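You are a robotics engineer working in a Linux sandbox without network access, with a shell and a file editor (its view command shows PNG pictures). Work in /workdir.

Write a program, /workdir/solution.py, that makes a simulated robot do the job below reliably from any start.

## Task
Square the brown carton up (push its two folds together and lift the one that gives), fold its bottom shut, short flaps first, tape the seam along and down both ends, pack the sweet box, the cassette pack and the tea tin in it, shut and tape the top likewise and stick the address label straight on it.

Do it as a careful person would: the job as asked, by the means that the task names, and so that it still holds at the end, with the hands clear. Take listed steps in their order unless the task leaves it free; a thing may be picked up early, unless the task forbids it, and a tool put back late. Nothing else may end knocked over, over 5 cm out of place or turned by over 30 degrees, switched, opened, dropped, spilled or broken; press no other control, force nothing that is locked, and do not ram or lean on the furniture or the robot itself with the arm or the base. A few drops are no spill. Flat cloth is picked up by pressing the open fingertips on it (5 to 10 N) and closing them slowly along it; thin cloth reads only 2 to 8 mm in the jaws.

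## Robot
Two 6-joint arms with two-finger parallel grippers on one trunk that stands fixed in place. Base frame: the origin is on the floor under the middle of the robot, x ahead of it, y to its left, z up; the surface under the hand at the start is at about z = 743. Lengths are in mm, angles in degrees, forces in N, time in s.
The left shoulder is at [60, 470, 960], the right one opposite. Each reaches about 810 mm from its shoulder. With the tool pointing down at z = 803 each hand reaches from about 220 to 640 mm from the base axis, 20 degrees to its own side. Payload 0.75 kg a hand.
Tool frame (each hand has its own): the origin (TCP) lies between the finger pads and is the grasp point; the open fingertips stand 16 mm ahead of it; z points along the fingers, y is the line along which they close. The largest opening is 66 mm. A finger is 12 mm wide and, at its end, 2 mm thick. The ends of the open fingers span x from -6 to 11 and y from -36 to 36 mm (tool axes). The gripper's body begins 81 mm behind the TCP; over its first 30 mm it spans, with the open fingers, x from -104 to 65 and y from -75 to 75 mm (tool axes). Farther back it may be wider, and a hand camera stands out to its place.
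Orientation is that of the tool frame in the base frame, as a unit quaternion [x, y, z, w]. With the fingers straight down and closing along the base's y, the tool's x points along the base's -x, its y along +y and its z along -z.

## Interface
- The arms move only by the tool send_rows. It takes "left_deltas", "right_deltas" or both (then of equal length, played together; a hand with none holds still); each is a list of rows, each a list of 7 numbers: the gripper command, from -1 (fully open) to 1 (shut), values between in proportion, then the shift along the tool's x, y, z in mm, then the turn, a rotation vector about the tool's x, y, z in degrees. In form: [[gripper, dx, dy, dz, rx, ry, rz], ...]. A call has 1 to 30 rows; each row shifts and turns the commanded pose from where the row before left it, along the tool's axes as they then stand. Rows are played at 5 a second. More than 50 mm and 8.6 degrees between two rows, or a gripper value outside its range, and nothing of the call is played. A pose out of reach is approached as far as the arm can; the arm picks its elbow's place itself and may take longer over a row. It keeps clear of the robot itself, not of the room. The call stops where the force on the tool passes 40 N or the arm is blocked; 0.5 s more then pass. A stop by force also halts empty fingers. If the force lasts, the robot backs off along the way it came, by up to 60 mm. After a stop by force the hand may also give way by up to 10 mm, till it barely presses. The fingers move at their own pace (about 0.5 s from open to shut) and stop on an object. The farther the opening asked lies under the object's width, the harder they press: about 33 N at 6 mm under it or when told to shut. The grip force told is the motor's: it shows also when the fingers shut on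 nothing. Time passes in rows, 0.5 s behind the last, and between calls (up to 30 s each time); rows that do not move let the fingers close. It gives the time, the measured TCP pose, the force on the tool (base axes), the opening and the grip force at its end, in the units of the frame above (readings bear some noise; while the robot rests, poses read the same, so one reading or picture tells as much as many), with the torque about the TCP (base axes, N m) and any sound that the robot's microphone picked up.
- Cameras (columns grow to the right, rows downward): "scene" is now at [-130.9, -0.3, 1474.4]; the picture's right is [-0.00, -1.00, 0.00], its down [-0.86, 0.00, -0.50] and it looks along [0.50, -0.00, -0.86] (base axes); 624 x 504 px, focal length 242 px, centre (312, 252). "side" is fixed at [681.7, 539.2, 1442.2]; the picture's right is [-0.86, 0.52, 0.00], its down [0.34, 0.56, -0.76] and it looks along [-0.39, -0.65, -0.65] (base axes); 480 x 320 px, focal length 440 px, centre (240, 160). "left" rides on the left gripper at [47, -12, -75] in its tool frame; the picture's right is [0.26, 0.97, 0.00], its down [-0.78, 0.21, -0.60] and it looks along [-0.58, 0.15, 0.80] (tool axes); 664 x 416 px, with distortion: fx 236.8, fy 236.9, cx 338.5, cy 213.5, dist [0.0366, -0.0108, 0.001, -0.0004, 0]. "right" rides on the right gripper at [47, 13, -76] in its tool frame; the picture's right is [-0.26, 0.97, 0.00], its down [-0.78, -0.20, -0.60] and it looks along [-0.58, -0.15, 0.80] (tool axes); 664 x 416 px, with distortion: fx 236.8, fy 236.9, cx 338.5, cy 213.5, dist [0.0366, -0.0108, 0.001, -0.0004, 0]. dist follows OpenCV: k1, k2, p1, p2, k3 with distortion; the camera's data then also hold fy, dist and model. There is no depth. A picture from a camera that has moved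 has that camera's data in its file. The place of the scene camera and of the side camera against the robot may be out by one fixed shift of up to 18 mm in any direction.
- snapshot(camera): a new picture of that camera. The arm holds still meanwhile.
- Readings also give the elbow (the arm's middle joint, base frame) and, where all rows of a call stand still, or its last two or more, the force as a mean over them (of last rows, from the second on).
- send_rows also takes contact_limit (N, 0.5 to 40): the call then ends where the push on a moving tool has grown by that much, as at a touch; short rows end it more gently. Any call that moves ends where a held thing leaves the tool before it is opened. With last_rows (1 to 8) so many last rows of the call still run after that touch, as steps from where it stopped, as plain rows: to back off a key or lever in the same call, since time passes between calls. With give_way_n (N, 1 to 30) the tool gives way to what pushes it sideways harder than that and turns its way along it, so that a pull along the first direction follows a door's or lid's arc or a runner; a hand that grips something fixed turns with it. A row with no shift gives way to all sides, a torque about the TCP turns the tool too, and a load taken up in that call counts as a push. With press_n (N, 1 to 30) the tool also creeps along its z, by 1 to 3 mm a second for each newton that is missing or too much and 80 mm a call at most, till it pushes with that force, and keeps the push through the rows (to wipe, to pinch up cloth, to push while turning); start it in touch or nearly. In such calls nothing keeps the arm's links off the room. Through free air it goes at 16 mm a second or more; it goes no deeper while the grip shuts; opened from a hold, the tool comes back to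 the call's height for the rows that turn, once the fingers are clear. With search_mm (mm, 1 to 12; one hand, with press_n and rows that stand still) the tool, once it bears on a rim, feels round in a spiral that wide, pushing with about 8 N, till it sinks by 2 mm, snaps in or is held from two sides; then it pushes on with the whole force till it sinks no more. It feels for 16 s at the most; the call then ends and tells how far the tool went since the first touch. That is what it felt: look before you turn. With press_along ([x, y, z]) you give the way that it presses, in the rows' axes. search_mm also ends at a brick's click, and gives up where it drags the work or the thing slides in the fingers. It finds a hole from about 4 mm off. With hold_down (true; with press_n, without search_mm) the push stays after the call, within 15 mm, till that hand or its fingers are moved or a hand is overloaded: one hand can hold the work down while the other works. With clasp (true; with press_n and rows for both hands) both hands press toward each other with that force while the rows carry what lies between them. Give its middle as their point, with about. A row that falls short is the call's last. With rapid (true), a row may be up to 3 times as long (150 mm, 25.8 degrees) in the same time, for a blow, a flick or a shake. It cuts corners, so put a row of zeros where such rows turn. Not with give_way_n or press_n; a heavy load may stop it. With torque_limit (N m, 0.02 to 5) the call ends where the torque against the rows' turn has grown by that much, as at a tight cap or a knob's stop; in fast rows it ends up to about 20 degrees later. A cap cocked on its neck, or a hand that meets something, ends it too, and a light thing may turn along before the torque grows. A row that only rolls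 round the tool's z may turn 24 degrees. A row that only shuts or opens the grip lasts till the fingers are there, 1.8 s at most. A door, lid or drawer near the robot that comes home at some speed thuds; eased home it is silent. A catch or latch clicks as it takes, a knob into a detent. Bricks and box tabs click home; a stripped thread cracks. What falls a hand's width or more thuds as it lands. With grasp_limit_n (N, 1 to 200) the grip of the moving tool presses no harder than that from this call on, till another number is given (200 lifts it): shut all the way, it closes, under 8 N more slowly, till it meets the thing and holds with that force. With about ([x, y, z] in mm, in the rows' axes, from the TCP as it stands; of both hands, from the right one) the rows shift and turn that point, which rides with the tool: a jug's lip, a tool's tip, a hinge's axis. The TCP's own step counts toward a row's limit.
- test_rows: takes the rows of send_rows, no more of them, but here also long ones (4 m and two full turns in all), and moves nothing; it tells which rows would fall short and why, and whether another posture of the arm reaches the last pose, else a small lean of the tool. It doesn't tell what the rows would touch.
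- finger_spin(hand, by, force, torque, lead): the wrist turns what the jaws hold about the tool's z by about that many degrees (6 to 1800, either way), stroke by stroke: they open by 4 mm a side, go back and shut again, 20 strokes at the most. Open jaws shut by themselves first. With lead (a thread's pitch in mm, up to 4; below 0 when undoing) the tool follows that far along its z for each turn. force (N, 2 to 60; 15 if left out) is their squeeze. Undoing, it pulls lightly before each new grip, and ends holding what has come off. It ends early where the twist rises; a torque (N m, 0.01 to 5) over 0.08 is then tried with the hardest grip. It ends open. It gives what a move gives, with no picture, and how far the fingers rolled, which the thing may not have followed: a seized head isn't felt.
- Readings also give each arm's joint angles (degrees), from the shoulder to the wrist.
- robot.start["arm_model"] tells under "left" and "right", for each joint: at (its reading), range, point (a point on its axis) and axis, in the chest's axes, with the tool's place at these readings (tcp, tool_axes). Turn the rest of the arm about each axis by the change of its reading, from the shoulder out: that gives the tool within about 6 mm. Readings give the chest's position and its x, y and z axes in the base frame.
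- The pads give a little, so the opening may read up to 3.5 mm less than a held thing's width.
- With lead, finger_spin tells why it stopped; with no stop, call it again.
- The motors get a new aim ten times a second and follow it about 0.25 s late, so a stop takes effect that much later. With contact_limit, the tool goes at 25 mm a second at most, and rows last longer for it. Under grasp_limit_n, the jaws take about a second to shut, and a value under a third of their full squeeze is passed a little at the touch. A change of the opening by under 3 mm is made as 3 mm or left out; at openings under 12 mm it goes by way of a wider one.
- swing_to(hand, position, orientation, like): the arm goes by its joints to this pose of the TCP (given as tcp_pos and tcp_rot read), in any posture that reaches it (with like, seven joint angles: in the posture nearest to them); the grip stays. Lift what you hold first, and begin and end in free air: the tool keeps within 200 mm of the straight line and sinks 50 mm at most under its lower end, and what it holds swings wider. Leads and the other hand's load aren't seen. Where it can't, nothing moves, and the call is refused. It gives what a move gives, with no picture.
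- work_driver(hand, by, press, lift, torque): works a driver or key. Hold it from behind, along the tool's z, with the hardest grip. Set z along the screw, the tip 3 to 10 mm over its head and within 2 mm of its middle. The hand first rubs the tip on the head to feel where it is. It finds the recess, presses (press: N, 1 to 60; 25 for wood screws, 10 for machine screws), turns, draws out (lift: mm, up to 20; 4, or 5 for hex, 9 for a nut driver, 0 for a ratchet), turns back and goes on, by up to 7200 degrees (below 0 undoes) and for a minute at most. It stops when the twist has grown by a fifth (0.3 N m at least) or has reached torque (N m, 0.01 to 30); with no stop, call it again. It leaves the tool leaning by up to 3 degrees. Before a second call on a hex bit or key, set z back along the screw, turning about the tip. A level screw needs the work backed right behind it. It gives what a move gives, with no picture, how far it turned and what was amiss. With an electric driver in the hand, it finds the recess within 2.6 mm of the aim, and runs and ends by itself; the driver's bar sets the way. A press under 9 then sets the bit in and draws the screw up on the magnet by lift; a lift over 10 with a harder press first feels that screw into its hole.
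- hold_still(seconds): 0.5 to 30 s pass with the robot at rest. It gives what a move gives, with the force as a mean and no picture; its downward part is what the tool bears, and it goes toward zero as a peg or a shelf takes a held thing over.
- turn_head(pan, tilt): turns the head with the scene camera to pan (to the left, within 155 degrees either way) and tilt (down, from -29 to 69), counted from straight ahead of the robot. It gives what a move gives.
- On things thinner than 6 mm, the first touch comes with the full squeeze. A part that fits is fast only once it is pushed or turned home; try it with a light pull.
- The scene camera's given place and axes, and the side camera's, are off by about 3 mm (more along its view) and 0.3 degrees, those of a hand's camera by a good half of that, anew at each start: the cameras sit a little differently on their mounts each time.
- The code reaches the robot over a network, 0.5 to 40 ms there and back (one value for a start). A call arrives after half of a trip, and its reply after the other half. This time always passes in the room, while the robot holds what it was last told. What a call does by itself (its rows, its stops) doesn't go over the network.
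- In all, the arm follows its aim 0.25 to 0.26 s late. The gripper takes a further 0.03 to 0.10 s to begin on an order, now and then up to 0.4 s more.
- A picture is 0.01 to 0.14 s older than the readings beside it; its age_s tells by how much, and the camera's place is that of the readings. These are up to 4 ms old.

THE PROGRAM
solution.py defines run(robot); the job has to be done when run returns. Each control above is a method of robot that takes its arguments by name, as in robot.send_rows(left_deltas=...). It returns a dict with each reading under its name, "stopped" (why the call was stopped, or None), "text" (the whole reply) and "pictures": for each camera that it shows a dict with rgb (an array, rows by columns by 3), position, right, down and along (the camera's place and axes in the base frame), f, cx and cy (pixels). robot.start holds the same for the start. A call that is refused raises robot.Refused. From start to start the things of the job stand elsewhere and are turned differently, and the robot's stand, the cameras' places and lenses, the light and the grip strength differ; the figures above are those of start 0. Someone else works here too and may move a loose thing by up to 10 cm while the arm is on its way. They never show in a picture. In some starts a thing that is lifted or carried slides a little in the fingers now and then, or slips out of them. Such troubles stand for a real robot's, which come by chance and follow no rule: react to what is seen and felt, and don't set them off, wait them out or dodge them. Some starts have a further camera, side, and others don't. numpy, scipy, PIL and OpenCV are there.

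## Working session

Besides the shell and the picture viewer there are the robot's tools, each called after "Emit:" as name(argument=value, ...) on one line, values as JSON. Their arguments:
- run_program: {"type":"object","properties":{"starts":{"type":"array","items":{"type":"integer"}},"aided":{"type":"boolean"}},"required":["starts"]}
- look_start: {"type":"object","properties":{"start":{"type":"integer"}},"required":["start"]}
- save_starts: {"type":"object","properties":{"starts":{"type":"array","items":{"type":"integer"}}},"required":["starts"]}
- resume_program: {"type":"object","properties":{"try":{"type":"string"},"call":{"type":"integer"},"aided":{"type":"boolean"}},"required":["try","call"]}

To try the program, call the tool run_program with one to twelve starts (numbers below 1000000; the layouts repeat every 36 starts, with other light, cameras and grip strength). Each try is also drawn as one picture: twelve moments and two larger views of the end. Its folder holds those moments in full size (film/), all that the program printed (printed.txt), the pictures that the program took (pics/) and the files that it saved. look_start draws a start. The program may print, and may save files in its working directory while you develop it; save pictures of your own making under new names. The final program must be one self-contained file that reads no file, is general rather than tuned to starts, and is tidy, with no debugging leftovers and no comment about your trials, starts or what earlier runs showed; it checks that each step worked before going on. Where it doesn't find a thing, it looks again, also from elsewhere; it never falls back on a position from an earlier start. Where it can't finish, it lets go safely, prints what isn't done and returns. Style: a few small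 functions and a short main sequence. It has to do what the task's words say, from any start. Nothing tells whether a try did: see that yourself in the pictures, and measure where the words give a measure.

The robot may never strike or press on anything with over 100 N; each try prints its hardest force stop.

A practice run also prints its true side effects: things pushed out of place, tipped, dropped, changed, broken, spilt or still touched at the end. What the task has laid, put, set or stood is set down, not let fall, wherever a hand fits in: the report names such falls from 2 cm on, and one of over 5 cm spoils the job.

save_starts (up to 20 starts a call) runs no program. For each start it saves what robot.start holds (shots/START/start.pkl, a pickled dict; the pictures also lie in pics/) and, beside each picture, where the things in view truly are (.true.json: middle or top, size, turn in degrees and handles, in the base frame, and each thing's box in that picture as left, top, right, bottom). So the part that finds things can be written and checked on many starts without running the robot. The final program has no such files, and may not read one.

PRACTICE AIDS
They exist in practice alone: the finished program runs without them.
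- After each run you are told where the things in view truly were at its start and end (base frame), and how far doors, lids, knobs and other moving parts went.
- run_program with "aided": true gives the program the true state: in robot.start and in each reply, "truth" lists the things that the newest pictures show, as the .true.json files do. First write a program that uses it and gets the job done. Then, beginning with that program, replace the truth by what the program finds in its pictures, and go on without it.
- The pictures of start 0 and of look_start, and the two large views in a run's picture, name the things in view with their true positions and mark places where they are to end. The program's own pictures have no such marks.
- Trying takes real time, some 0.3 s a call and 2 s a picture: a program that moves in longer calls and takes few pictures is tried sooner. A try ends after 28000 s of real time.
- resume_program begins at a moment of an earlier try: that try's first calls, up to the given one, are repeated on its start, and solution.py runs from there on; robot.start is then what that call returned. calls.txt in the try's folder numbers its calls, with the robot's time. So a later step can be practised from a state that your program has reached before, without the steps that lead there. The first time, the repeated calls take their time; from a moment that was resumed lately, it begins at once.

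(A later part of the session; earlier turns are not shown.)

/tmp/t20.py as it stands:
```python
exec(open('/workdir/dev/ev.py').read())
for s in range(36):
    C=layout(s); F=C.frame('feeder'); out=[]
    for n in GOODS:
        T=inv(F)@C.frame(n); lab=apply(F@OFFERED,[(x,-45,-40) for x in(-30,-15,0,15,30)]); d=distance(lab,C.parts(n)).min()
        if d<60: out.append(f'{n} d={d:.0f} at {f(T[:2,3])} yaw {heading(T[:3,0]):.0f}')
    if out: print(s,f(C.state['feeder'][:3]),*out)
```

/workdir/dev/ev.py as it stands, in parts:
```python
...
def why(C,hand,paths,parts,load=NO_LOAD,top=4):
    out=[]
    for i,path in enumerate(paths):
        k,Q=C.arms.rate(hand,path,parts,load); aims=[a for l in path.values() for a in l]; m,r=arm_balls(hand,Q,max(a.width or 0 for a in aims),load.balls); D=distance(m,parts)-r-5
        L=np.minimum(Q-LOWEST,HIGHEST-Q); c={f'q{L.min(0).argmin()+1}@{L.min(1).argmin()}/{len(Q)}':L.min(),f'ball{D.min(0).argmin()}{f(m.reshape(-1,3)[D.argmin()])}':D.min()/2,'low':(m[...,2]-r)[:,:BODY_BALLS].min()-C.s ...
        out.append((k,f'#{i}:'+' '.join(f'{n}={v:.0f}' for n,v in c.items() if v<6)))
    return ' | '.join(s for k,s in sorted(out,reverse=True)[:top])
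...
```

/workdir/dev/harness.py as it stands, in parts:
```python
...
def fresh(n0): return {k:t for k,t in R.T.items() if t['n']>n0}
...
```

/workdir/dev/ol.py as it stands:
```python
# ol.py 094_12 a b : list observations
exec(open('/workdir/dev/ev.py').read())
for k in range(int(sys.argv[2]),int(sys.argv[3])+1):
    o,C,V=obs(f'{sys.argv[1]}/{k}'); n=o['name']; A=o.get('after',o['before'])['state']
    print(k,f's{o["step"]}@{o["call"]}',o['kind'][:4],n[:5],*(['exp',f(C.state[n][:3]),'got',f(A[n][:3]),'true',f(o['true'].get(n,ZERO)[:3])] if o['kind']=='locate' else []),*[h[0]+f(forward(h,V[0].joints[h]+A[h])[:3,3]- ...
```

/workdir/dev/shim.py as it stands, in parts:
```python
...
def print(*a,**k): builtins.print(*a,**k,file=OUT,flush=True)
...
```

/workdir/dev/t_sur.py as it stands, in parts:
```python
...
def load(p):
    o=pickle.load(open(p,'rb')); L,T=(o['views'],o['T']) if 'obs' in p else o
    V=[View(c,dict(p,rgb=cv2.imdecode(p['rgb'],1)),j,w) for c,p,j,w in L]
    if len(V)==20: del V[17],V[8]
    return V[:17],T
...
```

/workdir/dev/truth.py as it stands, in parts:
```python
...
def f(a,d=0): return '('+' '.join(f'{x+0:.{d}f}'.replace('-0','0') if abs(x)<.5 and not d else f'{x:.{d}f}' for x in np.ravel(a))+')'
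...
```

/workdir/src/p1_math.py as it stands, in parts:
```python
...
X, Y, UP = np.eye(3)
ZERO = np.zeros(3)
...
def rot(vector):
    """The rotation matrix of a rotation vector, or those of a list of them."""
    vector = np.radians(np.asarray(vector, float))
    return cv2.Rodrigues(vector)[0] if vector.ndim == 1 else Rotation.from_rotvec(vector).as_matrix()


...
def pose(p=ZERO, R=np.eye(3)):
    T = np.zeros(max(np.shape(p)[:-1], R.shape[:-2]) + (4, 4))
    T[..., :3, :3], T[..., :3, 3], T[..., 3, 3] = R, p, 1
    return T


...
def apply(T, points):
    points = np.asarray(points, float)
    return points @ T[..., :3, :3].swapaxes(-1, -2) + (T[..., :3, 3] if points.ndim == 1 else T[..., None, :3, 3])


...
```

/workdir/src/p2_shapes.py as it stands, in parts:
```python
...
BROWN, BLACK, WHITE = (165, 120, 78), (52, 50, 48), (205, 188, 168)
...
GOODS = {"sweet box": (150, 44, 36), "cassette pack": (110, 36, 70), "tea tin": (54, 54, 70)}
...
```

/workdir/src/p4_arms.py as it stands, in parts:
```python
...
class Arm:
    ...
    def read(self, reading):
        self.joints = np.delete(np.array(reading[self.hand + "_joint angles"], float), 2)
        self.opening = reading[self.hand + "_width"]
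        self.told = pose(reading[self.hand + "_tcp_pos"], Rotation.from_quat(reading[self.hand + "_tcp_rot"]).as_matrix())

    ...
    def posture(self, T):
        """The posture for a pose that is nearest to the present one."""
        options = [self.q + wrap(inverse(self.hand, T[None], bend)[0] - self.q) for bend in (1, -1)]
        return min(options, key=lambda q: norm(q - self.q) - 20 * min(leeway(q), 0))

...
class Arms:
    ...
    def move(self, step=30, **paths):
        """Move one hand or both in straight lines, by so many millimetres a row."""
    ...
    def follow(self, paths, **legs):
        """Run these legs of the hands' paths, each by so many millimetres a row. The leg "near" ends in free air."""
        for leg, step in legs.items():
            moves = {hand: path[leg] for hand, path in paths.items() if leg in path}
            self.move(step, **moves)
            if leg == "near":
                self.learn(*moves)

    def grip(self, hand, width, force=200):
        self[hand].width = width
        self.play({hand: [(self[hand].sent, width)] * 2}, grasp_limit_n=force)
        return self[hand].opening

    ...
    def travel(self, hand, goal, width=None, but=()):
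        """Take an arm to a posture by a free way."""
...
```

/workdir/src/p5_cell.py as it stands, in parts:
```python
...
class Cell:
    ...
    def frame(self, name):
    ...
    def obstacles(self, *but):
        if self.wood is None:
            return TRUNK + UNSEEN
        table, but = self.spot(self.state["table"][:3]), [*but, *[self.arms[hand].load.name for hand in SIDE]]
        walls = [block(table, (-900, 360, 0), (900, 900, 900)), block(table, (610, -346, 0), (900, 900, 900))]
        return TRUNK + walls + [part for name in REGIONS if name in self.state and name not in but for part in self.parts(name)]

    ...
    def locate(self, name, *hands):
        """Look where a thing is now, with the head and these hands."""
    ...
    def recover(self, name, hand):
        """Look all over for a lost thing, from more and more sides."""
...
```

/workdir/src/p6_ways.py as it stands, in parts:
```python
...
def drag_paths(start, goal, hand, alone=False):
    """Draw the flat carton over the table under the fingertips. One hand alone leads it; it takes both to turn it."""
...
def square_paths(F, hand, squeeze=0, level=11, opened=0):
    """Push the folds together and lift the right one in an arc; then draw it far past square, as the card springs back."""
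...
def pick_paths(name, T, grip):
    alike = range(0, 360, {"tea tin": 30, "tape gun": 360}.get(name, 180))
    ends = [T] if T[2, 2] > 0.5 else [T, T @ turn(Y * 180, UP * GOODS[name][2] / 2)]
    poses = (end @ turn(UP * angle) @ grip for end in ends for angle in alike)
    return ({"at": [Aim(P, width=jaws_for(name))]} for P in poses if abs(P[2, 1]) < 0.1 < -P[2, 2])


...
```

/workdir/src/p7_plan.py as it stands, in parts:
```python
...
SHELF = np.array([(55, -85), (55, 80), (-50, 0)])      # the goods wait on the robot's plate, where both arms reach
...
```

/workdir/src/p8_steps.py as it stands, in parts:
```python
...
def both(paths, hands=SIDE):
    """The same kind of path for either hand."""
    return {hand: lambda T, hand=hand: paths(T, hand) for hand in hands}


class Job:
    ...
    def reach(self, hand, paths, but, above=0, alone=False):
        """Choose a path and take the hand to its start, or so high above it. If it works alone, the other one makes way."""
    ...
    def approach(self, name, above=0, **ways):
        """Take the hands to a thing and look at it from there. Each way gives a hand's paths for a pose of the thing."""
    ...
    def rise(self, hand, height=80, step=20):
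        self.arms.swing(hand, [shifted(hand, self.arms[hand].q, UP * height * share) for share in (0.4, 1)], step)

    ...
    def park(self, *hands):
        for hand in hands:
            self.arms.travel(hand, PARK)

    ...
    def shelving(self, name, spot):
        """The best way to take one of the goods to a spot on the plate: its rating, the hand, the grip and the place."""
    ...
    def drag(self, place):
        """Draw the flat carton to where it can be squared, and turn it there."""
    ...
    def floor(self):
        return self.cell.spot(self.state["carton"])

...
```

```bash
cd /workdir; sed -i 's/for s in range(36):/for s in [*range(9,10),*range(11,36)]:/' /tmp/t20.py; OMP_NUM_THREADS=1 timeout 200 python3 /tmp/t20.py; cat dall; cat dev/dry2.py; cat dev/sv.py; python3 dev/ol.py 094_12 1 12
```

```text
11 (590 308 -89) sweet box d=4 at (74 -149) yaw -52
12 (581 34 -96) sweet box d=18 at (14 -125) yaw -173
14 (611 60 -112) cassette pack d=37 at (49 -177) yaw -59
18 (577 139 -109) sweet box d=42 at (118 -155) yaw 110
20 (619 85 -95) sweet box d=-1 at (65 -149) yaw -61
21 (517 35 -83) sweet box d=33 at (66 -137) yaw -177
22 (636 18 -98) sweet box d=59 at (56 -216) yaw 92 tea tin d=59 at (-119 -79) yaw -140
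23 (570 138 -82) sweet box d=58 at (55 -216) yaw 92 tea tin d=23 at (-69 -119) yaw 170
24 (590 110 -92) sweet box d=58 at (57 -215) yaw 92
25 (511 216 -94) sweet box d=51 at (-156 -110) yaw 26 cassette pack d=47 at (85 -171) yaw 111
26 (643 -61 -93) sweet box d=53 at (9 -212) yaw 93
28 (597 70 -96) sweet box d=57 at (53 -214) yaw 91
30 (605 157 -99) cassette pack d=54 at (10 -173) yaw -155
31 (603 -67 -97) sweet box d=59 at (54 -217) yaw 92
32 (640 117 -90) tea tin d=47 at (-53 -157) yaw 114
34 (598 -16 -92) sweet box d=54 at (43 -212) yaw -57
35 (566 98 -97) cassette pack d=57 at (-1 -199) yaw -108
#!/bin/bash
export OMP_NUM_THREADS=1; cd /workdir; (timeout 560 python3 dev/dry2.py $(seq 0 9) $(seq 11 17) > /tmp/a.txt 2>&1 &  timeout 560 python3 dev/dry2.py $(seq 18 35) > /tmp/b.txt 2>&1; wait); cat /tmp/a.txt /tmp/b.txt | tr -d "'" | cut -c1-190
# dry2.py layouts... : the whole job on a perfect fake robot
exec(open('/workdir/dev/sv.py').read())
import traceback,os
class Fake:
    Refused=KeyError
    def __init__(s,n): s.start=pickle.load(open(f'/workdir/shots/{n}/start.pkl','rb')); s.t=0; s.n=0; s.p=0
    def __getattr__(s,k):
        def g(**kw):
            r=dict(text='heard rip rip rip',stopped=None); s.n+=1; s.t+=.5+.2*max(len(kw.get(h+'_deltas',[])) for h in SIDE)
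            for h in SIDE:
                for row in kw.get(h+'_deltas',[]): assert norm(row[1:4])<=50 and norm(row[4:])<=8.6,row
                a=J.arms[h]; P=forward(h,a.meant); r.update({h+'_joint angles':np.insert(a.meant,2,0),h+'_width':a.width+12*bool(a.load.name),h+'_tcp_pos':P[:3,3],h+'_tcp_rot':Rotation.from_matrix(P[:3,:3]).as_quat()})
            return r
        return g
def survey(C):
    for h in SIDE: C.arms.travel(h,PARK,66)
    S=pickle.load(open(f'/workdir/dev/st/L{s}.pkl','rb')); S.pop('size',0); C.state.update(S); C.wood=BROWN
def feel(J,h):
    a=J.arms[h]; R.p+=2
    if a.load.name=='tape gun': a.load=load_of('tape gun',GUN_HELD)
    return a.load.grip
def locate(C,n,*h,**k): R.p+=1+len(h)
Cell.track_flaps=lambda *a:0; Cell.tape_gaps=lambda C:np.zeros(0); Cell.score=lambda *a:[0]; Cell.track=lambda *a:1; Cell.survey=survey; Cell.locate=locate; Job.feel=feel; Job.mark=lambda *a:0; Job.check=lambda *a:0
_P=Plan
def Plan(C):
    p=f'/tmp/plan{s}.pkl'
    if os.environ.get('FRESH') or not os.path.exists(p): P=_P(C); P.cell=None; pickle.dump(P.__dict__,open(p,'wb'))
    P=_P.__new__(_P); P.__dict__=pickle.load(open(p,'rb')); P.cell=C; notes.append(f(max(P.log,key=lambda l:min(l[::2]))[::2])); return P
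_r=Job.reach
def reach(J,h,paths,but,*above):
    paths=list(paths); k=J.arms.choose(h,paths,J.cell.obstacles('table',*but),J.arms[h].load)[0]
    if k<0: notes.append(f'{step.__name__}/{h[0]}:{k:.0f}')
    return _r(J,h,paths,but,*above)
Job.reach=reach
_lp=_P.label_place
def lp(P):
    p=_lp(P); d=p-P.cell.state['carton'][:3]
    if norm(d)>1: notes.append('lab'+f(d))
    return p
_P.label_place=lp
if os.environ.get('X'): exec(open(os.environ['X']).read())
for s in map(int,sys.argv[1:]):
    R=Fake(s); J=Job(R); t0=time.time(); notes=[]
    try:
        for i,(what,step,*a) in enumerate(sequence(J)): step(*a)
        print(s,'ok',*notes,round(time.time()-t0),flush=True)
    except Failed as e: print(s,'FAIL',i,step.__name__,e,*notes,[fr.name+str(fr.lineno) for fr in traceback.extract_tb(e.__traceback__) if 'p8' in fr.filename],flush=True)
import sys; sys.excepthook=lambda t,e,b:print(t.__name__,e,[(x.filename[-12:],x.lineno) for x in __import__("traceback").extract_tb(b,99)][-4:])
import sys,pickle,glob,time
for f in sorted(glob.glob('/workdir/src/p[1-9]*.py')): exec(compile(open(f).read(),f,'exec'))
np.set_printoptions(precision=1,suppress=True,linewidth=200)
def load(s):
    L,T=pickle.load(open(sorted(glob.glob(f'/workdir/runs/07[5-9]_start{s}/log.pkl'))[-1],'rb'))
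    return [View(c,dict(p,rgb=cv2.imdecode(p['rgb'],1)),j,w) for c,p,j,w in L],T
def show(view,state,parts,sc=1,crop=None,others=()):
    im=cv2.resize(view.rgb,None,fx=sc,fy=sc,interpolation=cv2.INTER_CUBIC)
    uv=view.project(state,stroke_ends(parts,*seen_strokes(view,state,parts,others)))
    for a,b in (uv+.5)*sc-.5: cv2.line(im,tuple(((a*.7+b*.3)*16).astype(int).tolist()),tuple(((a*.3+b*.7)*16).astype(int).tolist()),(0,255,0),1,cv2.LINE_AA,4)
    return im if crop is None else im[int(crop[1]*sc):int(crop[3]*sc),int(crop[0]*sc):int(crop[2]*sc)]
def sheet(ims,cols,name='a'):
    h,w=max(i.shape[0] for i in ims),max(i.shape[1] for i in ims); W=np.zeros((h*-(-len(ims)//cols),w*cols,3),np.uint8)
    for k,i in enumerate(ims): W[k//cols*h:k//cols*h+i.shape[0],k%cols*w:k%cols*w+i.shape[1]]=i
    cv2.imwrite(f'/workdir/v/{name}.png',W[...,::-1])
TN={'tape gun':'red tape gun','feeder':'label feeder','carton':'brown carton'}
def tru(T,n):
    t=T.get(TN.get(n,n))
    if t is None: return np.full(3,np.nan)
    return np.array([*(np.array(t['centre']))[:2],t['yaw']])
def err(C,T,n): e=C.state[n][:3]-tru(T,n); e[2]=wrap(e[2],180 if n in GOODS else 360)*(n!='tea tin'); return e
def f(a,d=0): return '('+' '.join(f'{x:.{d}f}' for x in np.ravel(a))+')'
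def cell(s):
    class Rb: start=pickle.load(open(f'/workdir/shots/{s%36}/start.pkl','rb'))
    return Cell(Rb)
KeyError 'name' [('ir/dev/ol.py', 4)]
```

```bash
cd /workdir && cat runs/094_start12/out.txt | cut -c1-600; python3 dev/ol.py 094_12 2 14; cat > /tmp/t21.py <<'E'
exec(open('/workdir/dev/ev.py').read())
for s in (11,12,20,21,23,2,0):
    class Rb: start=pickle.load(open(f'/workdir/shots/{s}/start.pkl','rb'))
    J=Job(Rb); C=J.cell; C.state.update(pickle.load(open(f'/workdir/dev/st/L{s}.pkl','rb'))); C.wood=BROWN
    for n in GOODS:
        k,_,h,g,pl=J.shelving(n,SHELF[0]); print(s,n[:4],f(k),h[0],f(g[:3,2],1),f(C.state[n][:3]),why(C,h,pick_paths(n,C.frame(n),g),C.obstacles('table',n),top=1),end='; ')
    print()
E
OMP_NUM_THREADS=1 timeout 200 python3 /tmp/t21.py
```

```text
0:survey@1  dz (-0.6)
 plan g7(417 -588 -7) s6(330 -130 -90) t6(410 -160 -40)
1:shelve@53 2:shelve@70 3:shelve@86 4:shelve@101 5:shove_gun@101 6:drag@114 7:square@139 [o18 cart moved 26]   o18 carto (2) (0 0 0 0) (331 -108 -87) err (0) (0 0 0 0) (17 -3 -3 0) 
[o19 cart moved 30]   o19 carto (2) (0 0 0 0) (352 -98 -89) err (0) (0 0 0 0) (25 -5 -7 0) 
[162 refused it found no way there; nothing moved] [163 thud] [o20 cart moved 61] FAILED the carton is not where it was seen square approach
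FAILED the left hand does not get at the carton square approach reach
FAILED the left hand does not get at the carton square approach reach
FAILED the left hand does not get at the carton square approach reach
Not done: squaring the carton, and all that follows it (the left hand does not get at the carton).
cpu 138 t 389.0
2 s1@58 loca casse exp (316 76 38) got (317 76 38) true (317 76 38) l(318 75 126)
3 s1@65 held casse l(50 -83 217)
4 s1@70 loca casse exp (55 -85 180) got (59 -85 180) true (60 -85 180) l(59 -83 219)
5 s2@75 loca tea t exp (453 213 0) got (453 212 0) true (453 212 0) l(455 215 115)
6 s2@81 held tea t l(58 84 219)
7 s2@86 loca tea t exp (55 80 0) got (52 77 0) true (52 76 0) l(52 76 239)
8 s3@90 loca sweet exp (455 33 91) got (454 32 91) true (455 33 91) r(452 33 96)
9 s3@96 held sweet r(-52 2 194)
10 s3@101 loca sweet exp (-50 0 0) got (-51 1 -0) true (-50 -3 0) r(-56 -1 193)
11 s5@106 loca tape  exp (367 -588 -7) got (368 -588 -6) true (369 -587 -6) r(310 -595 86)
12 s5@114 loca tape  exp (417 -588 -7) got (417 -590 -6) true (418 -588 -6) l(300 512 322) r(365 -600 90)
13 s6@118 loca carto exp (490 -235 -97) got (488 -236 -97) true (492 -234 -96) r(443 -257 78)
14 s6@125 loca carto exp (334 -130 -97) got (343 -135 -96) true (345 -132 -96) l(300 512 322) r(287 -158 66)
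11 swee (8) l (0.0 0.0 -1.0) (442 231 -141) #0:; 11 cass (8) l (0.0 0.0 -1.0) (306 297 -71) #1:; 11 tea  (6) l (0.3 0.0 -0.9) (585 190 13) #9:; 
12 swee (-5) r (-0.6 0.0 -0.8) (455 33 91) #1:ball51(502 1 816)=-5; 12 cass (8) l (0.0 0.0 -1.0) (317 76 38) #1:; 12 tea  (8) l (0.0 0.0 -1.0) (453 212 169) #9:; 
20 swee (4) l (0.3 0.0 -0.9) (465 33 -156) #1:q2@0/1=4; 20 cass (8) l (0.0 0.0 -1.0) (362 226 -119) #1:; 20 tea  (8) l (0.0 0.0 -1.0) (586 249 137) #2:; 
21 swee (8) r (0.0 0.0 -1.0) (389 -47 100) #0:; 21 cass (8) l (0.0 0.0 -1.0) (341 137 -122) #1:; 21 tea  (8) l (0.3 0.0 -0.9) (634 230 72) #9:; 
23 swee (3) r (0.6 0.0 -0.8) (364 54 10) #0:ball48(377 22 754)=3; 23 cass (8) l (0.0 0.0 -1.0) (284 200 62) #1:; 23 tea  (8) l (0.0 0.0 -1.0) (443 190 88) #9:; 
2 swee (8) l (0.0 0.0 -1.0) (420 98 -176) #1:; 2 cass (8) l (0.0 0.0 -1.0) (440 243 135) #1:; 2 tea  (4) l (0.3 0.0 -0.9) (568 80 169) #4:q2@0/1=4; 
0 swee (8) l (0.0 0.0 -1.0) (368 -5 -19) #1:; 0 cass (8) l (0.0 0.0 -1.0) (385 96 -13) #1:; 0 tea  (8) l (0.0 0.0 -1.0) (399 199 161) #9:; 
```

```bash
cd /workdir && sed -n 140,165p runs/094_start12/calls.txt | cut -c1-200; cat dev/shim.py dev/truth.py | cut -c1-260
```

```text
140 296.0 s send_rows
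141 299.8 s send_rows
142 301.1 s send_rows
143 301.2 s snapshot
144 301.2 s snapshot
145 301.3 s snapshot
146 307.1 s send_rows
147 309.5 s send_rows
148 312.2 s send_rows
149 314.5 s send_rows
150 319.7 s send_rows
151 320.5 s send_rows
152 321.2 s send_rows
153 321.3 s snapshot
154 321.3 s snapshot
155 321.4 s snapshot
156 326.3 s send_rows
157 327.1 s send_rows
158 327.1 s snapshot
159 327.2 s snapshot
160 327.2 s snapshot
161 334.4 s send_rows
162 336.4 s send_rows
163 340.3 s send_rows
164 341.3 s send_rows
165 341.3 s snapshot
# ---- dev only
import builtins, pickle, time, traceback
np.set_printoptions(precision=1, suppress=True, linewidth=190)
OUT=open('out.txt','w')
def print(*a,**k): builtins.print(*a,**k,file=OUT,flush=True)
class Rec:
    def __init__(s,r): s.r=r; s.start=r.start; s.Refused=r.Refused; s.T={}; s.n=0; s.last=r.start; s.pics=[]; s.note(r.start)
    def note(s,rep):
        for t in rep.get('truth') or []: s.T[t['name'].replace('brown carton ','')]=dict(t,n=s.n)
        for l in rep['text'].split('\n'):
            if 'heard' in l or 'out of reach' in l or 'clear' in l: print(f'[{s.n}',l.replace('heard: ','')[:100],end='] ')
        if rep['stopped']: print('   !!',s.n,rep['stopped'][:85],rep.get('left_wrist_force'),rep.get('right_wrist_force'))
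        if 'left_width' in rep: s.last=rep
    def __getattr__(s,k):
        def f(**kw):
            s.n+=1
            try: rep=getattr(s.r,k)(**kw)
            except s.Refused as e: print(f'[{s.n} refused',str(e)[:60],end='] '); raise
            s.note(rep)
            return rep
        return f
TN={'tape gun':'red tape gun','feeder':'label feeder','carton':'brown carton'}
def f(a,d=0): return '('+' '.join(f'{x+0:.{d}f}'.replace('-0','0') if abs(x)<.5 and not d else f'{x:.{d}f}' for x in np.ravel(a))+')'
def true_state(C,T,n):
    S=C.state
    if n!='carton':
        t=T.get(TN.get(n,n))
        if t is None: return {}
        a=S[n][2]+wrap(t['yaw']-S[n][2],180 if n in GOODS else 360)*(n!='tea tin')
        return {n:np.array([*t['centre'][:2],a,S[n][3]])}
    from scipy.optimize import least_squares
    o={}; sq=next((180-T[k]['now'] if k=='back wall' else T[k]['now'] for k in('left wall','right wall','back wall') if k in T),S['square'][0])
    e,W=('top',('back','right','front','left')) if C.flipped else ('bottom',('front','right','back','left'))
    o['square']=np.array([180-sq if C.flipped else sq]); o['flaps']=np.array([T.get(f'{k} {e} flap',{'now':a})['now'] for k,a in zip(W,S['flaps'])],float)
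    keep=S['carton'],S['square']; S['square']=o['square']
    def res(p):
        S['carton']=np.array([*p,0]); r=[(p-keep[0][:3])*.003]
        for k,(w,l,h) in zip(W,carton_walls(C.frame('carton'),S['square'][0])):
            t=T.get('brown carton' if k=='front' else k+' wall')
            if t: r.append((w[:3,3]-t['centre'])[:2])
            for ee in('top','bottom'):
                t=T.get(f'{k} {ee} flap')
                if t: r.append((apply(w,UP*h*(1 if ee==e else -1))-t['pivot'])[:2]); r.append([20*np.dot(np.cross(w[:3,0],t['axis']),UP)])
        return np.concatenate(r)
    s=least_squares(res,keep[0][:3]); S['carton'],S['square']=keep; o['carton']=np.array([*s.x,0])
    if abs(s.fun).max()>5: print('   truth misfit',f(abs(s.fun).max()))
    return o
def true_grip(C,T,h,n,g):
    t=T.get(TN.get(n,n))
    if t is None: return g
    tool=C.arms[h].tool
    if n!='tape gun':
        G=inv(g); G[:3,3]+=apply(inv(tool),t['centre'])-apply(G,UP*GOODS[n][2]/2); return inv(G)
    c,k=apply(inv(tool),[t['centre'],t['handles'][0]]); x=unit((c-k)*[1,0,1]); G=np.column_stack([x,-Y,np.cross(x,-Y)])
    y=np.degrees(np.arcsin(-(c-k)[1]/94.6))-10.7; return inv(pose(c,G@rot(UP*y))@pose(-UP*29))
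```

```bash
cd /workdir && cat > /tmp/x.py <<'E'

def square(J):
    A=J.arms; C=J.cell
    def see(tag):
        n0=R.n; R.snapshot(camera='scene'); T=fresh(n0); t=T.get('brown carton',{}); print(tag,f(t.get('centre',[0])),t.get('tilt'),T.get('left wall',{}).get('now'),f(R.last['left_wrist_force']),R.last['left_width'],R.last['left_grip_force'],end=' | ')
    for k,(sq,w) in enumerate([(20,0),(20,4),(26,0),(26,4),(14,0),(14,4),(30,0),(30,4),(23,0),(23,4)]):
        P=J.approach("carton",**both(lambda _,h:square_paths(J.floor(),h,sq,11,2)))
        P['left']={l:[a._replace(width=w) for a in v] for l,v in P['left'].items()}; P['right']['pop']=P['right']['touch'][-1:]*10
        A.grip('left',30); A.grip('left',w); print('\n',sq,w,end=' ')
        try: A.follow(P,near=10,touch=6,pop=8)
        except Failed as e: pass
        see('push')
        A.move(10,**{h:(p['near']+p['touch'])[::-1] for h,p in P.items()}); see('back')
        A.grip('left',30); see('open'); C.locate('carton'); J.drag(PLAN.square)
Job.square=square
E
./mk TRUTH=2 X=/tmp/x.py DOG=1500 CK=runs/094_start12/ck7.pkl STOP=8 MAXF=0
```

```text
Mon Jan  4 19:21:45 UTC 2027
resume at call 139
```

Emit:
resume_program(try="094_start12", call=139, aided=true)

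```text
start 12: the program ran to its end; ended at 385 s after 73 calls; force stops 0; side effects: carton is still touched; pc tea is still touched; pc sweet is still touched; pc tapes is still touched; picture: runs/101_start12/film.png
truly, at the start (base frame, mm): brown carton middle [492.0, -234.0, 738.0], turned -96.0 degrees; sweet box middle [455.0, 33.0, 754.0], turned 91.0 degrees; brown carton inside top [445.0, -229.0, 815.0], turned -96.0 degrees; cassette pack middle [317.0, 76.0, 771.0], turned 38.0 degrees; tea tin middle [453.0, 212.0, 771.0], turned 169.0 degrees; address label middle [543.0, 39.0, 811.0], turned -96.0 degrees; brown carton left bottom flap middle [409.0, -189.0, 744.0], turned to 0.0 degrees (shut 90.0, open 0.0); brown carton front bottom flap middle [401.0, -224.0, 738.0], turned to 0.0 degrees (shut 90.0, open 0.0); brown carton left wall middle [496.0, -199.0, 744.0], turned to 2.0 degrees (shut 90.0, open 0.0); brown carton back bottom flap middle [385.0, -373.0, 747.0], turned to 0.0 degrees (shut 90.0, open 0.0); brown carton back wall middle [476.0, -383.0, 747.0], turned to 178.0 degrees (shut 90.0, open 0.0); label feeder middle [581.0, 34.0, 774.0], turned -96.0 degrees; brown carton left top flap middle [583.0, -208.0, 744.0], turned to 0.0 degrees (shut 90.0, open 0.0); brown carton front top flap middle [583.0, -244.0, 738.0], turned to 0.0 degrees (shut 90.0, open 0.0); brown carton back top flap middle [567.0, -393.0, 747.0], turned to 0.0 degrees (shut 90.0, open 0.0); brown carton leaflet middle [745.0, -317.0, 869.0], turned -97.0 degrees
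truly, at the end (base frame, mm): brown carton middle [331.0, -68.0, 777.0], turned -82.0 degrees; sweet box middle [-50.0, -3.0, 851.0], turned 180.0 degrees; brown carton inside top [286.0, -88.0, 853.0], turned -82.0 degrees; cassette pack middle [60.0, -85.0, 868.0], turned -180.0 degrees; tea tin middle [52.0, 75.0, 868.0], turned 169.0 degrees; address label middle [508.0, 48.0, 784.0], turned -77.0 degrees; brown carton left wall middle [326.0, -35.0, 789.0], turned to 2.0 degrees (shut 90.0, open 0.0); brown carton left top flap middle [413.0, -24.0, 789.0], turned to 0.0 degrees (shut 90.0, open 0.0); brown carton left bottom flap middle [239.0, -47.0, 789.0], turned to 0.0 degrees (shut 90.0, open 0.0); brown carton back wall middle [351.0, -216.0, 760.0], turned to 178.0 degrees (shut 90.0, open 0.0); brown carton front top flap middle [421.0, -56.0, 777.0], turned to 0.1 degrees (shut 90.0, open 0.0); brown carton front bottom flap middle [240.0, -81.0, 777.0], turned to 0.2 degrees (shut 90.0, open 0.0); brown carton back top flap middle [441.0, -204.0, 760.0], turned to 0.0 degrees (shut 90.0, open 0.0); brown carton back bottom flap middle [260.0, -229.0, 760.0], turned to 0.0 degrees (shut 90.0, open 0.0); label feeder middle [581.0, 34.0, 774.0], turned -96.0 degrees; red tape gun middle [418.0, -588.0, 765.0], turned -6.0 degrees
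truly, parts that move: brown carton left bottom flap turns from 90 (shut) to 0 (open) degrees: 0 at the start, 0 to 0 on the way, 0 at the end; brown carton front bottom flap turns from 90 (shut) to 0 (open) degrees: 0 at the start, 0 to 0.2 on the way, 0.2 at the end; brown carton left wall turns from 90 (shut) to 0 (open) degrees: 2 at the start, 2 to 3.2 on the way, 2 at the end; brown carton back bottom flap turns from 90 (shut) to 0 (open) degrees: 0 at the start, 0 to 0 on the way, 0 at the end; brown carton back wall turns from 90 (shut) to 0 (open) degrees: 178 at the start, 176.8 to 178 on the way, 178 at the end; brown carton left top flap turns from 90 (shut) to 0 (open) degrees: 0 at the start, 0 to 0 on the way, 0 at the end; brown carton front top flap turns from 90 (shut) to 0 (open) degrees: 0 at the start, 0 to 0.1 on the way, 0.1 at the end; brown carton back top flap turns from 90 (shut) to 0 (open) degrees: 0 at the start, 0 to 0 on the way, 0 at the end
```

```bash
cd /workdir && ./outs
```

```text
== 101_start12
7:square@140 
 20 0 push (333 -126 740) 1 3.2 (-6 30 2) 0.0 25.4 | back (332 -124 738) 0 2.0 (-1 0 -3) 0.0 25.9 | open (332 -124 738) 0 2.0 (-1 1 -2) 30.0 0.0 | 
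 20 4 push (333 -124 738) 0 2.0 (-6 32 3) 0.4 0.1 | back (333 -124 738) 0 2.0 (-1 0 -4) 4.2 0.0 | open (333 -124 738) 0 2.0 (1 -2 -2) 30.0 0.1 | 
 26 0 push (334 -123 740) 1 2.9 (-6 35 2) 0.0 26.3 | back (334 -105 774) 9 2.0 (-1 -0 -4) 0.0 27.2 | open (336 -119 779) 10 2.0 (1 -2 -3) 30.0 0.1 |   o6 carto (2) (0 0 0 0) (336 -120 -85) 
[o7 cart moved 28]   o7 carto (2) (0 0 0 0) (335 -100 -84) 
[o8 cart moved 26]   o8 carto (2) (0 0 0 0) (333 -84 -83) 
[o9 cart moved 26]   o9 carto (2) (0 0 0 0) (331 -69 -82) 
FAILED the carton is not where it was seen square approach
KeyError('too many failures') [('run', 1949), ('run', 1775), ('attempt', 1733), ('let_go', 1894)]
cpu 32 t 385.1
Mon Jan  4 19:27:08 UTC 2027
```

```bash
cd /workdir; cat > /tmp/x.py <<'E'

def square(J):
    A=J.arms; C=J.cell
    def see(tag):
        n0=R.n; R.snapshot(camera='scene'); T=fresh(n0); t=T.get('brown carton',{}); print(tag,f(t.get('centre',[0])),T.get('left wall',{}).get('now'),f(R.last['left_wrist_force']),f((A['left'].tool-A['left'].aim)[:3,3]),end=' | ')
    for k,sq in enumerate([26,28,26,28,30,24]):
        P=J.approach("carton",**both(lambda _,h:square_paths(J.floor(),h,sq,11,2))); F=J.floor()
        P['right']['pop']=P['right']['touch'][-1:]*10
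        print('\n',sq,end=' ')
        try: A.follow(P,near=10,touch=6,pop=8)
        except Failed as e: pass
        see('push')
        A.move(10,right=(P['right']['near']+P['right']['touch'])[::-1],left=[P['left']['touch'][2]]*8)
        H={'right':J.reach('right',drag_paths(F,F,'right'),['carton'])}; a=H['right']['touch'][-1]; H['right']['touch'].append(a._replace(force=-UP*16))
        A.follow(H,near=12,touch=4); see('held')
        for i,a in enumerate((P['left']['near']+P['left']['touch'][:1])[::-1]): A.move(6,left=[a]); see(i)
        A.follow(H,leave=15); see('free'); C.locate('carton'); J.drag(PLAN.square)
Job.square=square
E
./mk TRUTH=2 X=/tmp/x.py DOG=1500 CK=runs/094_start12/ck7.pkl STOP=8 MAXF=0
for d in runs/089* runs/09[0-4]*; do echo -n "$(basename $d):$(tr '\n' ' ' < $d/out.txt | grep -o '[67]:square@[0-9]*.*:roll@[0-9]*' | sed 's/:roll@\([0-9]*\).*/:roll@\1/' | grep -o '@[0-9]*' | tr -d '@' | tr '\n' ' ' | awk '{print $2-$1}') "; done
```

```text
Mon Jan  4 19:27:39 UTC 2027
resume at call 139
089_start16:31 089_start2:19 089_start29:19 089_start8:19 090_start0:29 090_start11:30 090_start17:19 090_start7:20 090_start8:19 091_start11: 092_start0: 092_start11:30 092_start19:19 092_start24: 093_start0:19 093_start12: 093_start15:19 093_start24:20 094_start0:49 094_start1:19 094_start12: 094_start15:19 094_start2:19 094_start21: 094_start3:19 094_start31:19 094_start4:46 094_start5:19 094_start6:19 094_start9:19 
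```

Emit:
resume_program(try="094_start12", call=139, aided=true)

```text
start 12: the program ran to its end; ended at 363 s after 53 calls; force stops 2, the hardest at 47 N; side effects: pc tea is still touched; pc sweet is still touched; pc tapes is still touched; picture: runs/102_start12/film.png
truly, at the start (base frame, mm): brown carton middle [492.0, -234.0, 738.0], turned -96.0 degrees; sweet box middle [455.0, 33.0, 754.0], turned 91.0 degrees; brown carton inside top [445.0, -229.0, 815.0], turned -96.0 degrees; cassette pack middle [317.0, 76.0, 771.0], turned 38.0 degrees; tea tin middle [453.0, 212.0, 771.0], turned 169.0 degrees; address label middle [543.0, 39.0, 811.0], turned -96.0 degrees; brown carton left bottom flap middle [409.0, -189.0, 744.0], turned to 0.0 degrees (shut 90.0, open 0.0); brown carton front bottom flap middle [401.0, -224.0, 738.0], turned to 0.0 degrees (shut 90.0, open 0.0); brown carton left wall middle [496.0, -199.0, 744.0], turned to 2.0 degrees (shut 90.0, open 0.0); brown carton back bottom flap middle [385.0, -373.0, 747.0], turned to 0.0 degrees (shut 90.0, open 0.0); brown carton back wall middle [476.0, -383.0, 747.0], turned to 178.0 degrees (shut 90.0, open 0.0); label feeder middle [581.0, 34.0, 774.0], turned -96.0 degrees; brown carton left top flap middle [583.0, -208.0, 744.0], turned to 0.0 degrees (shut 90.0, open 0.0); brown carton front top flap middle [583.0, -244.0, 738.0], turned to 0.0 degrees (shut 90.0, open 0.0); brown carton back top flap middle [567.0, -393.0, 747.0], turned to 0.0 degrees (shut 90.0, open 0.0); brown carton leaflet middle [745.0, -317.0, 869.0], turned -97.0 degrees
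truly, at the end (base frame, mm): brown carton middle [337.0, -120.0, 738.0], turned -87.0 degrees; sweet box middle [-50.0, -3.0, 851.0], turned 180.0 degrees; cassette pack middle [60.0, -85.0, 868.0], turned -180.0 degrees; tea tin middle [52.0, 76.0, 868.0], turned 169.0 degrees; address label middle [508.0, 48.0, 784.0], turned -77.0 degrees; brown carton back wall middle [344.0, -269.0, 747.0], turned to 178.0 degrees (shut 90.0, open 0.0); brown carton back bottom flap middle [253.0, -274.0, 747.0], turned to 0.0 degrees (shut 90.0, open 0.0); brown carton left wall middle [335.0, -84.0, 744.0], turned to 2.0 degrees (shut 90.0, open 0.0); brown carton back top flap middle [435.0, -265.0, 747.0], turned to 0.0 degrees (shut 90.0, open 0.0); brown carton front bottom flap middle [245.0, -124.0, 738.0], turned to 0.2 degrees (shut 90.0, open 0.0); brown carton front top flap middle [428.0, -115.0, 738.0], turned to 0.0 degrees (shut 90.0, open 0.0); brown carton left top flap middle [422.0, -80.0, 744.0], turned to 0.0 degrees (shut 90.0, open 0.0); brown carton left bottom flap middle [248.0, -89.0, 744.0], turned to 0.0 degrees (shut 90.0, open 0.0); label feeder middle [581.0, 34.0, 774.0], turned -96.0 degrees; red tape gun middle [418.0, -588.0, 765.0], turned -6.0 degrees; brown carton leaflet middle [745.0, -317.0, 869.0], turned -97.0 degrees
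truly, parts that move: brown carton left bottom flap turns from 90 (shut) to 0 (open) degrees: 0 at the start, 0 to 0 on the way, 0 at the end; brown carton front bottom flap turns from 90 (shut) to 0 (open) degrees: 0 at the start, 0 to 0.2 on the way, 0.2 at the end; brown carton left wall turns from 90 (shut) to 0 (open) degrees: 2 at the start, 2 to 3.2 on the way, 2 at the end; brown carton back bottom flap turns from 90 (shut) to 0 (open) degrees: 0 at the start, 0 to 0 on the way, 0 at the end; brown carton back wall turns from 90 (shut) to 0 (open) degrees: 178 at the start, 176.8 to 178 on the way, 178 at the end; brown carton left top flap turns from 90 (shut) to 0 (open) degrees: 0 at the start, 0 to 0 on the way, 0 at the end; brown carton front top flap turns from 90 (shut) to 0 (open) degrees: 0 at the start, 0 to 0 on the way, 0 at the end; brown carton back top flap turns from 90 (shut) to 0 (open) degrees: 0 at the start, 0 to 0 on the way, 0 at the end
```

```bash
cd /workdir && ./outs
```

```text
== 102_start12
7:square@140 
 26 push (333 -125 740) 3.2 (-6 36 2) (1 -1 8) | held (333 -120 738) 2.0 (2 -2 -2) (3 2 4) | 0 (333 -120 738) 2.0 (3 -6 -2) (0 -1 0) | 1 (333 -120 738) 2.0 (0 -2 -3) (0 2 -1) | 2 (333 -120 738) 2.0 (-0 1 -4) (3 -1 3) | free (332 -121 738) 2.0 (-1 1 -4) (3 -1 3) | 
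 28    !! 35 stopped in row 4 (left hand): the force on the tool passed its limit at 40 N (the rea [2.0, -0.4, 1.5] [1.3, -1.7, 0.0]
push (333 -121 738) 2.0 (2 0 2) (0 0 4) | held (336 -120 738) 2.0 (2 -3 -3) (4 -1 9) | 0 (336 -120 738) 2.0 (5 -6 -2) (3 -5 11) | 1 (336 -120 738) 2.0 (3 -5 -4) (4 -4 14) |    !! 48 stopped in row 6 (right hand): the force on the tool passed its limit at 47 N (the re [-1.6, 2.1, 2.2] [-0.1, 0.7, 0.0]
FAILED stopped in row 6 (right hand): the force on the tool passed its limit  square move play
KeyError('too many failures') [('run', 1949), ('run', 1775), ('attempt', 1733), ('let_go', 1894)]
cpu 11 t 362.8
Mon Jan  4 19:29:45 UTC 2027
```

```bash
cd /workdir && cat > /tmp/x.py <<'E'

def square(J):
    A=J.arms; C=J.cell
    def see(tag):
        n0=R.n; R.snapshot(camera='scene'); T=fresh(n0); t=T.get('brown carton',{}); print(tag,f(t.get('centre',[0])),T.get('left wall',{}).get('now'),f(R.last['left_wrist_force']),f((A['left'].tool-A['left'].aim)[:3,3]),end=' | '); return t.get('centre',[0,0,0])
    for k,sq in enumerate([26,25,26,24,26,25,26,26]):
        P=J.approach("carton",**both(lambda _,h:square_paths(J.floor(),h,sq,11,2))); F=J.floor()
        P['right']['pop']=P['right']['touch'][-1:]*10
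        print('\n',sq,end=' ')
        try: A.follow(P,near=10,touch=6,pop=8)
        except Failed as e: pass
        c=see('push'); a=P['left']['touch'][0]
        A.move(10,right=(P['right']['near']+P['right']['touch'])[::-1],left=[P['left']['touch'][2]]*8)
        A.move(5,left=[a._replace(T=pose(-F[:3,0]*10)@a.T)]); d=see('out')
        if d[1]-c[1]>14:
            F2=pose(-F[:3,0]*50)@F
            H={'right':J.reach('right',drag_paths(F2,F2,'right'),['carton'])}; b=H['right']['touch'][-1]; H['right']['touch'].append(b._replace(force=-UP*14))
            A.follow(H,near=12,touch=4); see('held')
            for i in (18,26,34,42): A.move(4,left=[a._replace(T=pose(-F[:3,0]*i)@a.T)]); see(i)
            A.follow(H,leave=15)
        J.rise('left',30); see('free'); C.locate('carton'); J.drag(PLAN.square)
Job.square=square
E
./mk TRUTH=2 X=/tmp/x.py DOG=1500 CK=runs/094_start12/ck7.pkl STOP=8 MAXF=0
```

```text
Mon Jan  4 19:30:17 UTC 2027
resume at call 139
```

Emit:
resume_program(try="094_start12", call=139, aided=true)

```text
start 12: the program ran to its end; ended at 533 s after 171 calls; force stops 2, the hardest at 46 N; side effects: carton is still touched; carton back is still touched; pc tea is still touched; pc sweet is still touched; pc tapes is still touched; carton left is still touched; picture: runs/103_start12/film.png
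truly, at the start (base frame, mm): brown carton middle [492.0, -234.0, 738.0], turned -96.0 degrees; sweet box middle [455.0, 33.0, 754.0], turned 91.0 degrees; brown carton inside top [445.0, -229.0, 815.0], turned -96.0 degrees; cassette pack middle [317.0, 76.0, 771.0], turned 38.0 degrees; tea tin middle [453.0, 212.0, 771.0], turned 169.0 degrees; address label middle [543.0, 39.0, 811.0], turned -96.0 degrees; brown carton left bottom flap middle [409.0, -189.0, 744.0], turned to 0.0 degrees (shut 90.0, open 0.0); brown carton front bottom flap middle [401.0, -224.0, 738.0], turned to 0.0 degrees (shut 90.0, open 0.0); brown carton left wall middle [496.0, -199.0, 744.0], turned to 2.0 degrees (shut 90.0, open 0.0); brown carton back bottom flap middle [385.0, -373.0, 747.0], turned to 0.0 degrees (shut 90.0, open 0.0); brown carton back wall middle [476.0, -383.0, 747.0], turned to 178.0 degrees (shut 90.0, open 0.0); label feeder middle [581.0, 34.0, 774.0], turned -96.0 degrees; brown carton left top flap middle [583.0, -208.0, 744.0], turned to 0.0 degrees (shut 90.0, open 0.0); brown carton front top flap middle [583.0, -244.0, 738.0], turned to 0.0 degrees (shut 90.0, open 0.0); brown carton back top flap middle [567.0, -393.0, 747.0], turned to 0.0 degrees (shut 90.0, open 0.0); brown carton leaflet middle [745.0, -317.0, 869.0], turned -97.0 degrees
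truly, at the end (base frame, mm): brown carton middle [330.0, -100.0, 738.0], turned -83.0 degrees; sweet box middle [-50.0, -3.0, 851.0], turned 180.0 degrees; cassette pack middle [60.0, -85.0, 868.0], turned -180.0 degrees; tea tin middle [52.0, 76.0, 868.0], turned 169.0 degrees; address label middle [508.0, 48.0, 784.0], turned -77.0 degrees; brown carton left wall middle [326.0, -66.0, 745.0], turned to 2.0 degrees (shut 90.0, open 0.0); brown carton back wall middle [347.0, -249.0, 747.0], turned to 178.0 degrees (shut 90.0, open 0.0); brown carton front bottom flap middle [239.0, -111.0, 738.0], turned to 0.2 degrees (shut 90.0, open 0.0); brown carton left top flap middle [413.0, -56.0, 744.0], turned to 0.2 degrees (shut 90.0, open 0.0); brown carton back bottom flap middle [256.0, -260.0, 747.0], turned to -0.0 degrees (shut 90.0, open 0.0); brown carton front top flap middle [421.0, -90.0, 738.0], turned to 0.1 degrees (shut 90.0, open 0.0); brown carton left bottom flap middle [239.0, -75.0, 744.0], turned to 0.1 degrees (shut 90.0, open 0.0); brown carton back top flap middle [438.0, -239.0, 747.0], turned to 0.1 degrees (shut 90.0, open 0.0); label feeder middle [581.0, 34.0, 774.0], turned -96.0 degrees; brown carton leaflet middle [745.0, -317.0, 869.0], turned -97.0 degrees; red tape gun middle [418.0, -588.0, 765.0], turned -6.0 degrees
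truly, parts that move: brown carton left bottom flap turns from 90 (shut) to 0 (open) degrees: 0 at the start, 0 to 0.2 on the way, 0.1 at the end; brown carton front bottom flap turns from 90 (shut) to 0 (open) degrees: 0 at the start, 0 to 0.4 on the way, 0.2 at the end; brown carton left wall turns from 90 (shut) to 0 (open) degrees: 2 at the start, 2 to 3.5 on the way, 2 at the end; brown carton back bottom flap turns from 90 (shut) to 0 (open) degrees: 0 at the start, -0.1 to 0 on the way, -0 at the end; brown carton back wall turns from 90 (shut) to 0 (open) degrees: 178 at the start, 176.5 to 178 on the way, 178 at the end; brown carton left top flap turns from 90 (shut) to 0 (open) degrees: 0 at the start, 0 to 0.2 on the way, 0.2 at the end; brown carton front top flap turns from 90 (shut) to 0 (open) degrees: 0 at the start, 0 to 0.2 on the way, 0.1 at the end; brown carton back top flap turns from 90 (shut) to 0 (open) degrees: 0 at the start, 0 to 0.1 on the way, 0.1 at the end
```

```bash
cd /workdir && W=600 ./outs
```

```text
== 103_start12
7:square@140 
 26 push (333 -125 741) 3.5 (-6 35 2) (1 -2 10) | out (334 -121 738) 2.0 (4 -5 -3) (1 0 1) | free (334 -121 738) 2.0 (3 -4 -4) (1 0 1) | 
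 25 push (335 -121 740) 2.7 (-7 37 2) (2 -1 6) | out (334 -96 738) 2.0 (3 -5 -2) (1 -2 2) | held (335 -96 738) 2.0 (2 -4 -5) (1 -1 2) | 18 (334 -94 738) 2.0 (6 -16 -5) (0 -7 2) | 26 (332 -91 739) 2.0 (7 -23 -7) (-3 -12 5) | 34 (330 -87 741) 2.0 (6 -25 -6) (-5 -16 8) | 42 (330 -81 742) 2.0 (6 -25 -6) (-5 -17 10) | free (333 -63 756) 2.0 (4 -5 -3) (1 0 0) | [o4 cart moved 55]   o4 carto (2) (0 0 0 0) (333 -63 -86) 
[o6 cart moved 71] [o8 cart moved 71] [o10 cart moved 71] [o12 cart moved 71]   o13 carto (2) (0 0 0 0) (332 -51 -85) 

 26    !! 94 stopped in row 11 (left hand): the force on the tool passed its limit at 40 N (the re [1.6, 1.1, -0.1] [2.0, -3.0, 0.5]
push (334 -52 740) 2.0 (2 1 0) (2 5 0) | out (332 -37 744) 2.0 (4 -5 -4) (1 -3 5) | held (332 -33 742) 2.0 (4 -5 -14) (1 0 4) | 18 (331 -32 742) 2.0 (6 -13 -10) (0 -6 3) | 26 (328 -27 742) 2.0 (6 -20 -14) (-4 -9 3) | 34 (326 -19 742) 2.0 (6 -18 -13) (-4 -10 3) | 42 (325 -12 742) 2.0 (5 -18 -13) (-4 -10 3) | free (331 -3 766) 2.0 (3 -3 -4) (3 -3 9) | [o14 cart moved 48]   o14 carto (2) (0 0 0 0) (331 -3 -85) 
  o15 carto (2) (0 0 0 0) (330 -3 -84) 
[o16 cart moved 125]   o17 carto (2) (0 0 0 0) (329 -2 -85) 
[o18 cart moved 69] 
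 24 push (331 -125 739) 2.5 (-7 35 3) (2 1 4) | out (329 -103 738) 2.0 (3 -6 1) (1 -2 2) | held (329 -103 738) 2.0 (4 -8 -3) (1 -2 2) |    !! 166 stopped in row 2 (right hand): the force on the tool passed its limit at 46 N (the re [-2.1, 3.5, 1.4] [0.9, 1.7, 1.1]
FAILED stopped in row 2 (right hand): the force on the tool passed its limit  square move play
KeyError('too many failures') [('run', 1949), ('run', 1775), ('attempt', 1733), ('let_go', 1894)]
cpu 72 t 533.4
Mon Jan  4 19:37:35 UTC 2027
```

```bash
cd /workdir && cat > /tmp/x.py <<'E'

def variant(P,F,v):
    def mod(a):
        if v=='c': return a._replace(force=a.force-UP*7*(a.force[2]<0))
        p=apply(a.T,a.point); R0=a.T[:3,:3]; R1=max((R0@rot(UP*s) for s in(90,-90)),key=lambda R:R[:,0]@F[:3,0]); R1=rot(F[:3,1]*8)@R1; pt=np.array([7.,0,16])
        return a._replace(T=pose(p-R1@pt,R1),point=pt)
    P['left']={l:[mod(a) for a in w] for l,w in P['left'].items()}
def square(J):
    A=J.arms; C=J.cell
    def see(tag):
        n0=R.n; R.snapshot(camera='scene'); T=fresh(n0); t=T.get('brown carton',{}); print(tag,f(t.get('centre',[0])),T.get('left wall',{}).get('now'),f(R.last['left_wrist_force']),f((A['left'].tool-A['left'].aim)[:3,3]),end=' | '); return t.get('centre',[0,0,0])
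    for v in 'aaaaaacccccc':
        P=J.approach("carton",**both(lambda _,h:square_paths(J.floor(),h,24,11,2))); F=J.floor()
        P['right']['pop']=P['right']['touch'][-1:]*10; variant(P,F,v); A.travel('left',A['left'].posture(P['left']['near'][0].T))
        print('\n',v,end=' ')
        try: A.follow(P,near=10,touch=6,pop=8)
        except Failed as e: pass
        c=see('push'); a=P['left']['touch'][0]
        A.move(10,right=(P['right']['near']+P['right']['touch'])[::-1],left=[P['left']['touch'][2]]*8)
        A.move(5,left=[a._replace(T=pose(-F[:3,0]*10)@a.T,force=ZERO)]); d=see('out')
        if d[1]-c[1]>14: J.rise('left',250); J.park('left'); C.recover('carton','right')
        J.rise('left',30); C.locate('carton'); J.drag(PLAN.square)
Job.square=square
E
./mk TRUTH=2 X=/tmp/x.py DOG=1500 CK=runs/094_start12/ck7.pkl STOP=8 MAXF=0
```

```text
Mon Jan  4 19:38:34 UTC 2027
resume at call 139
```

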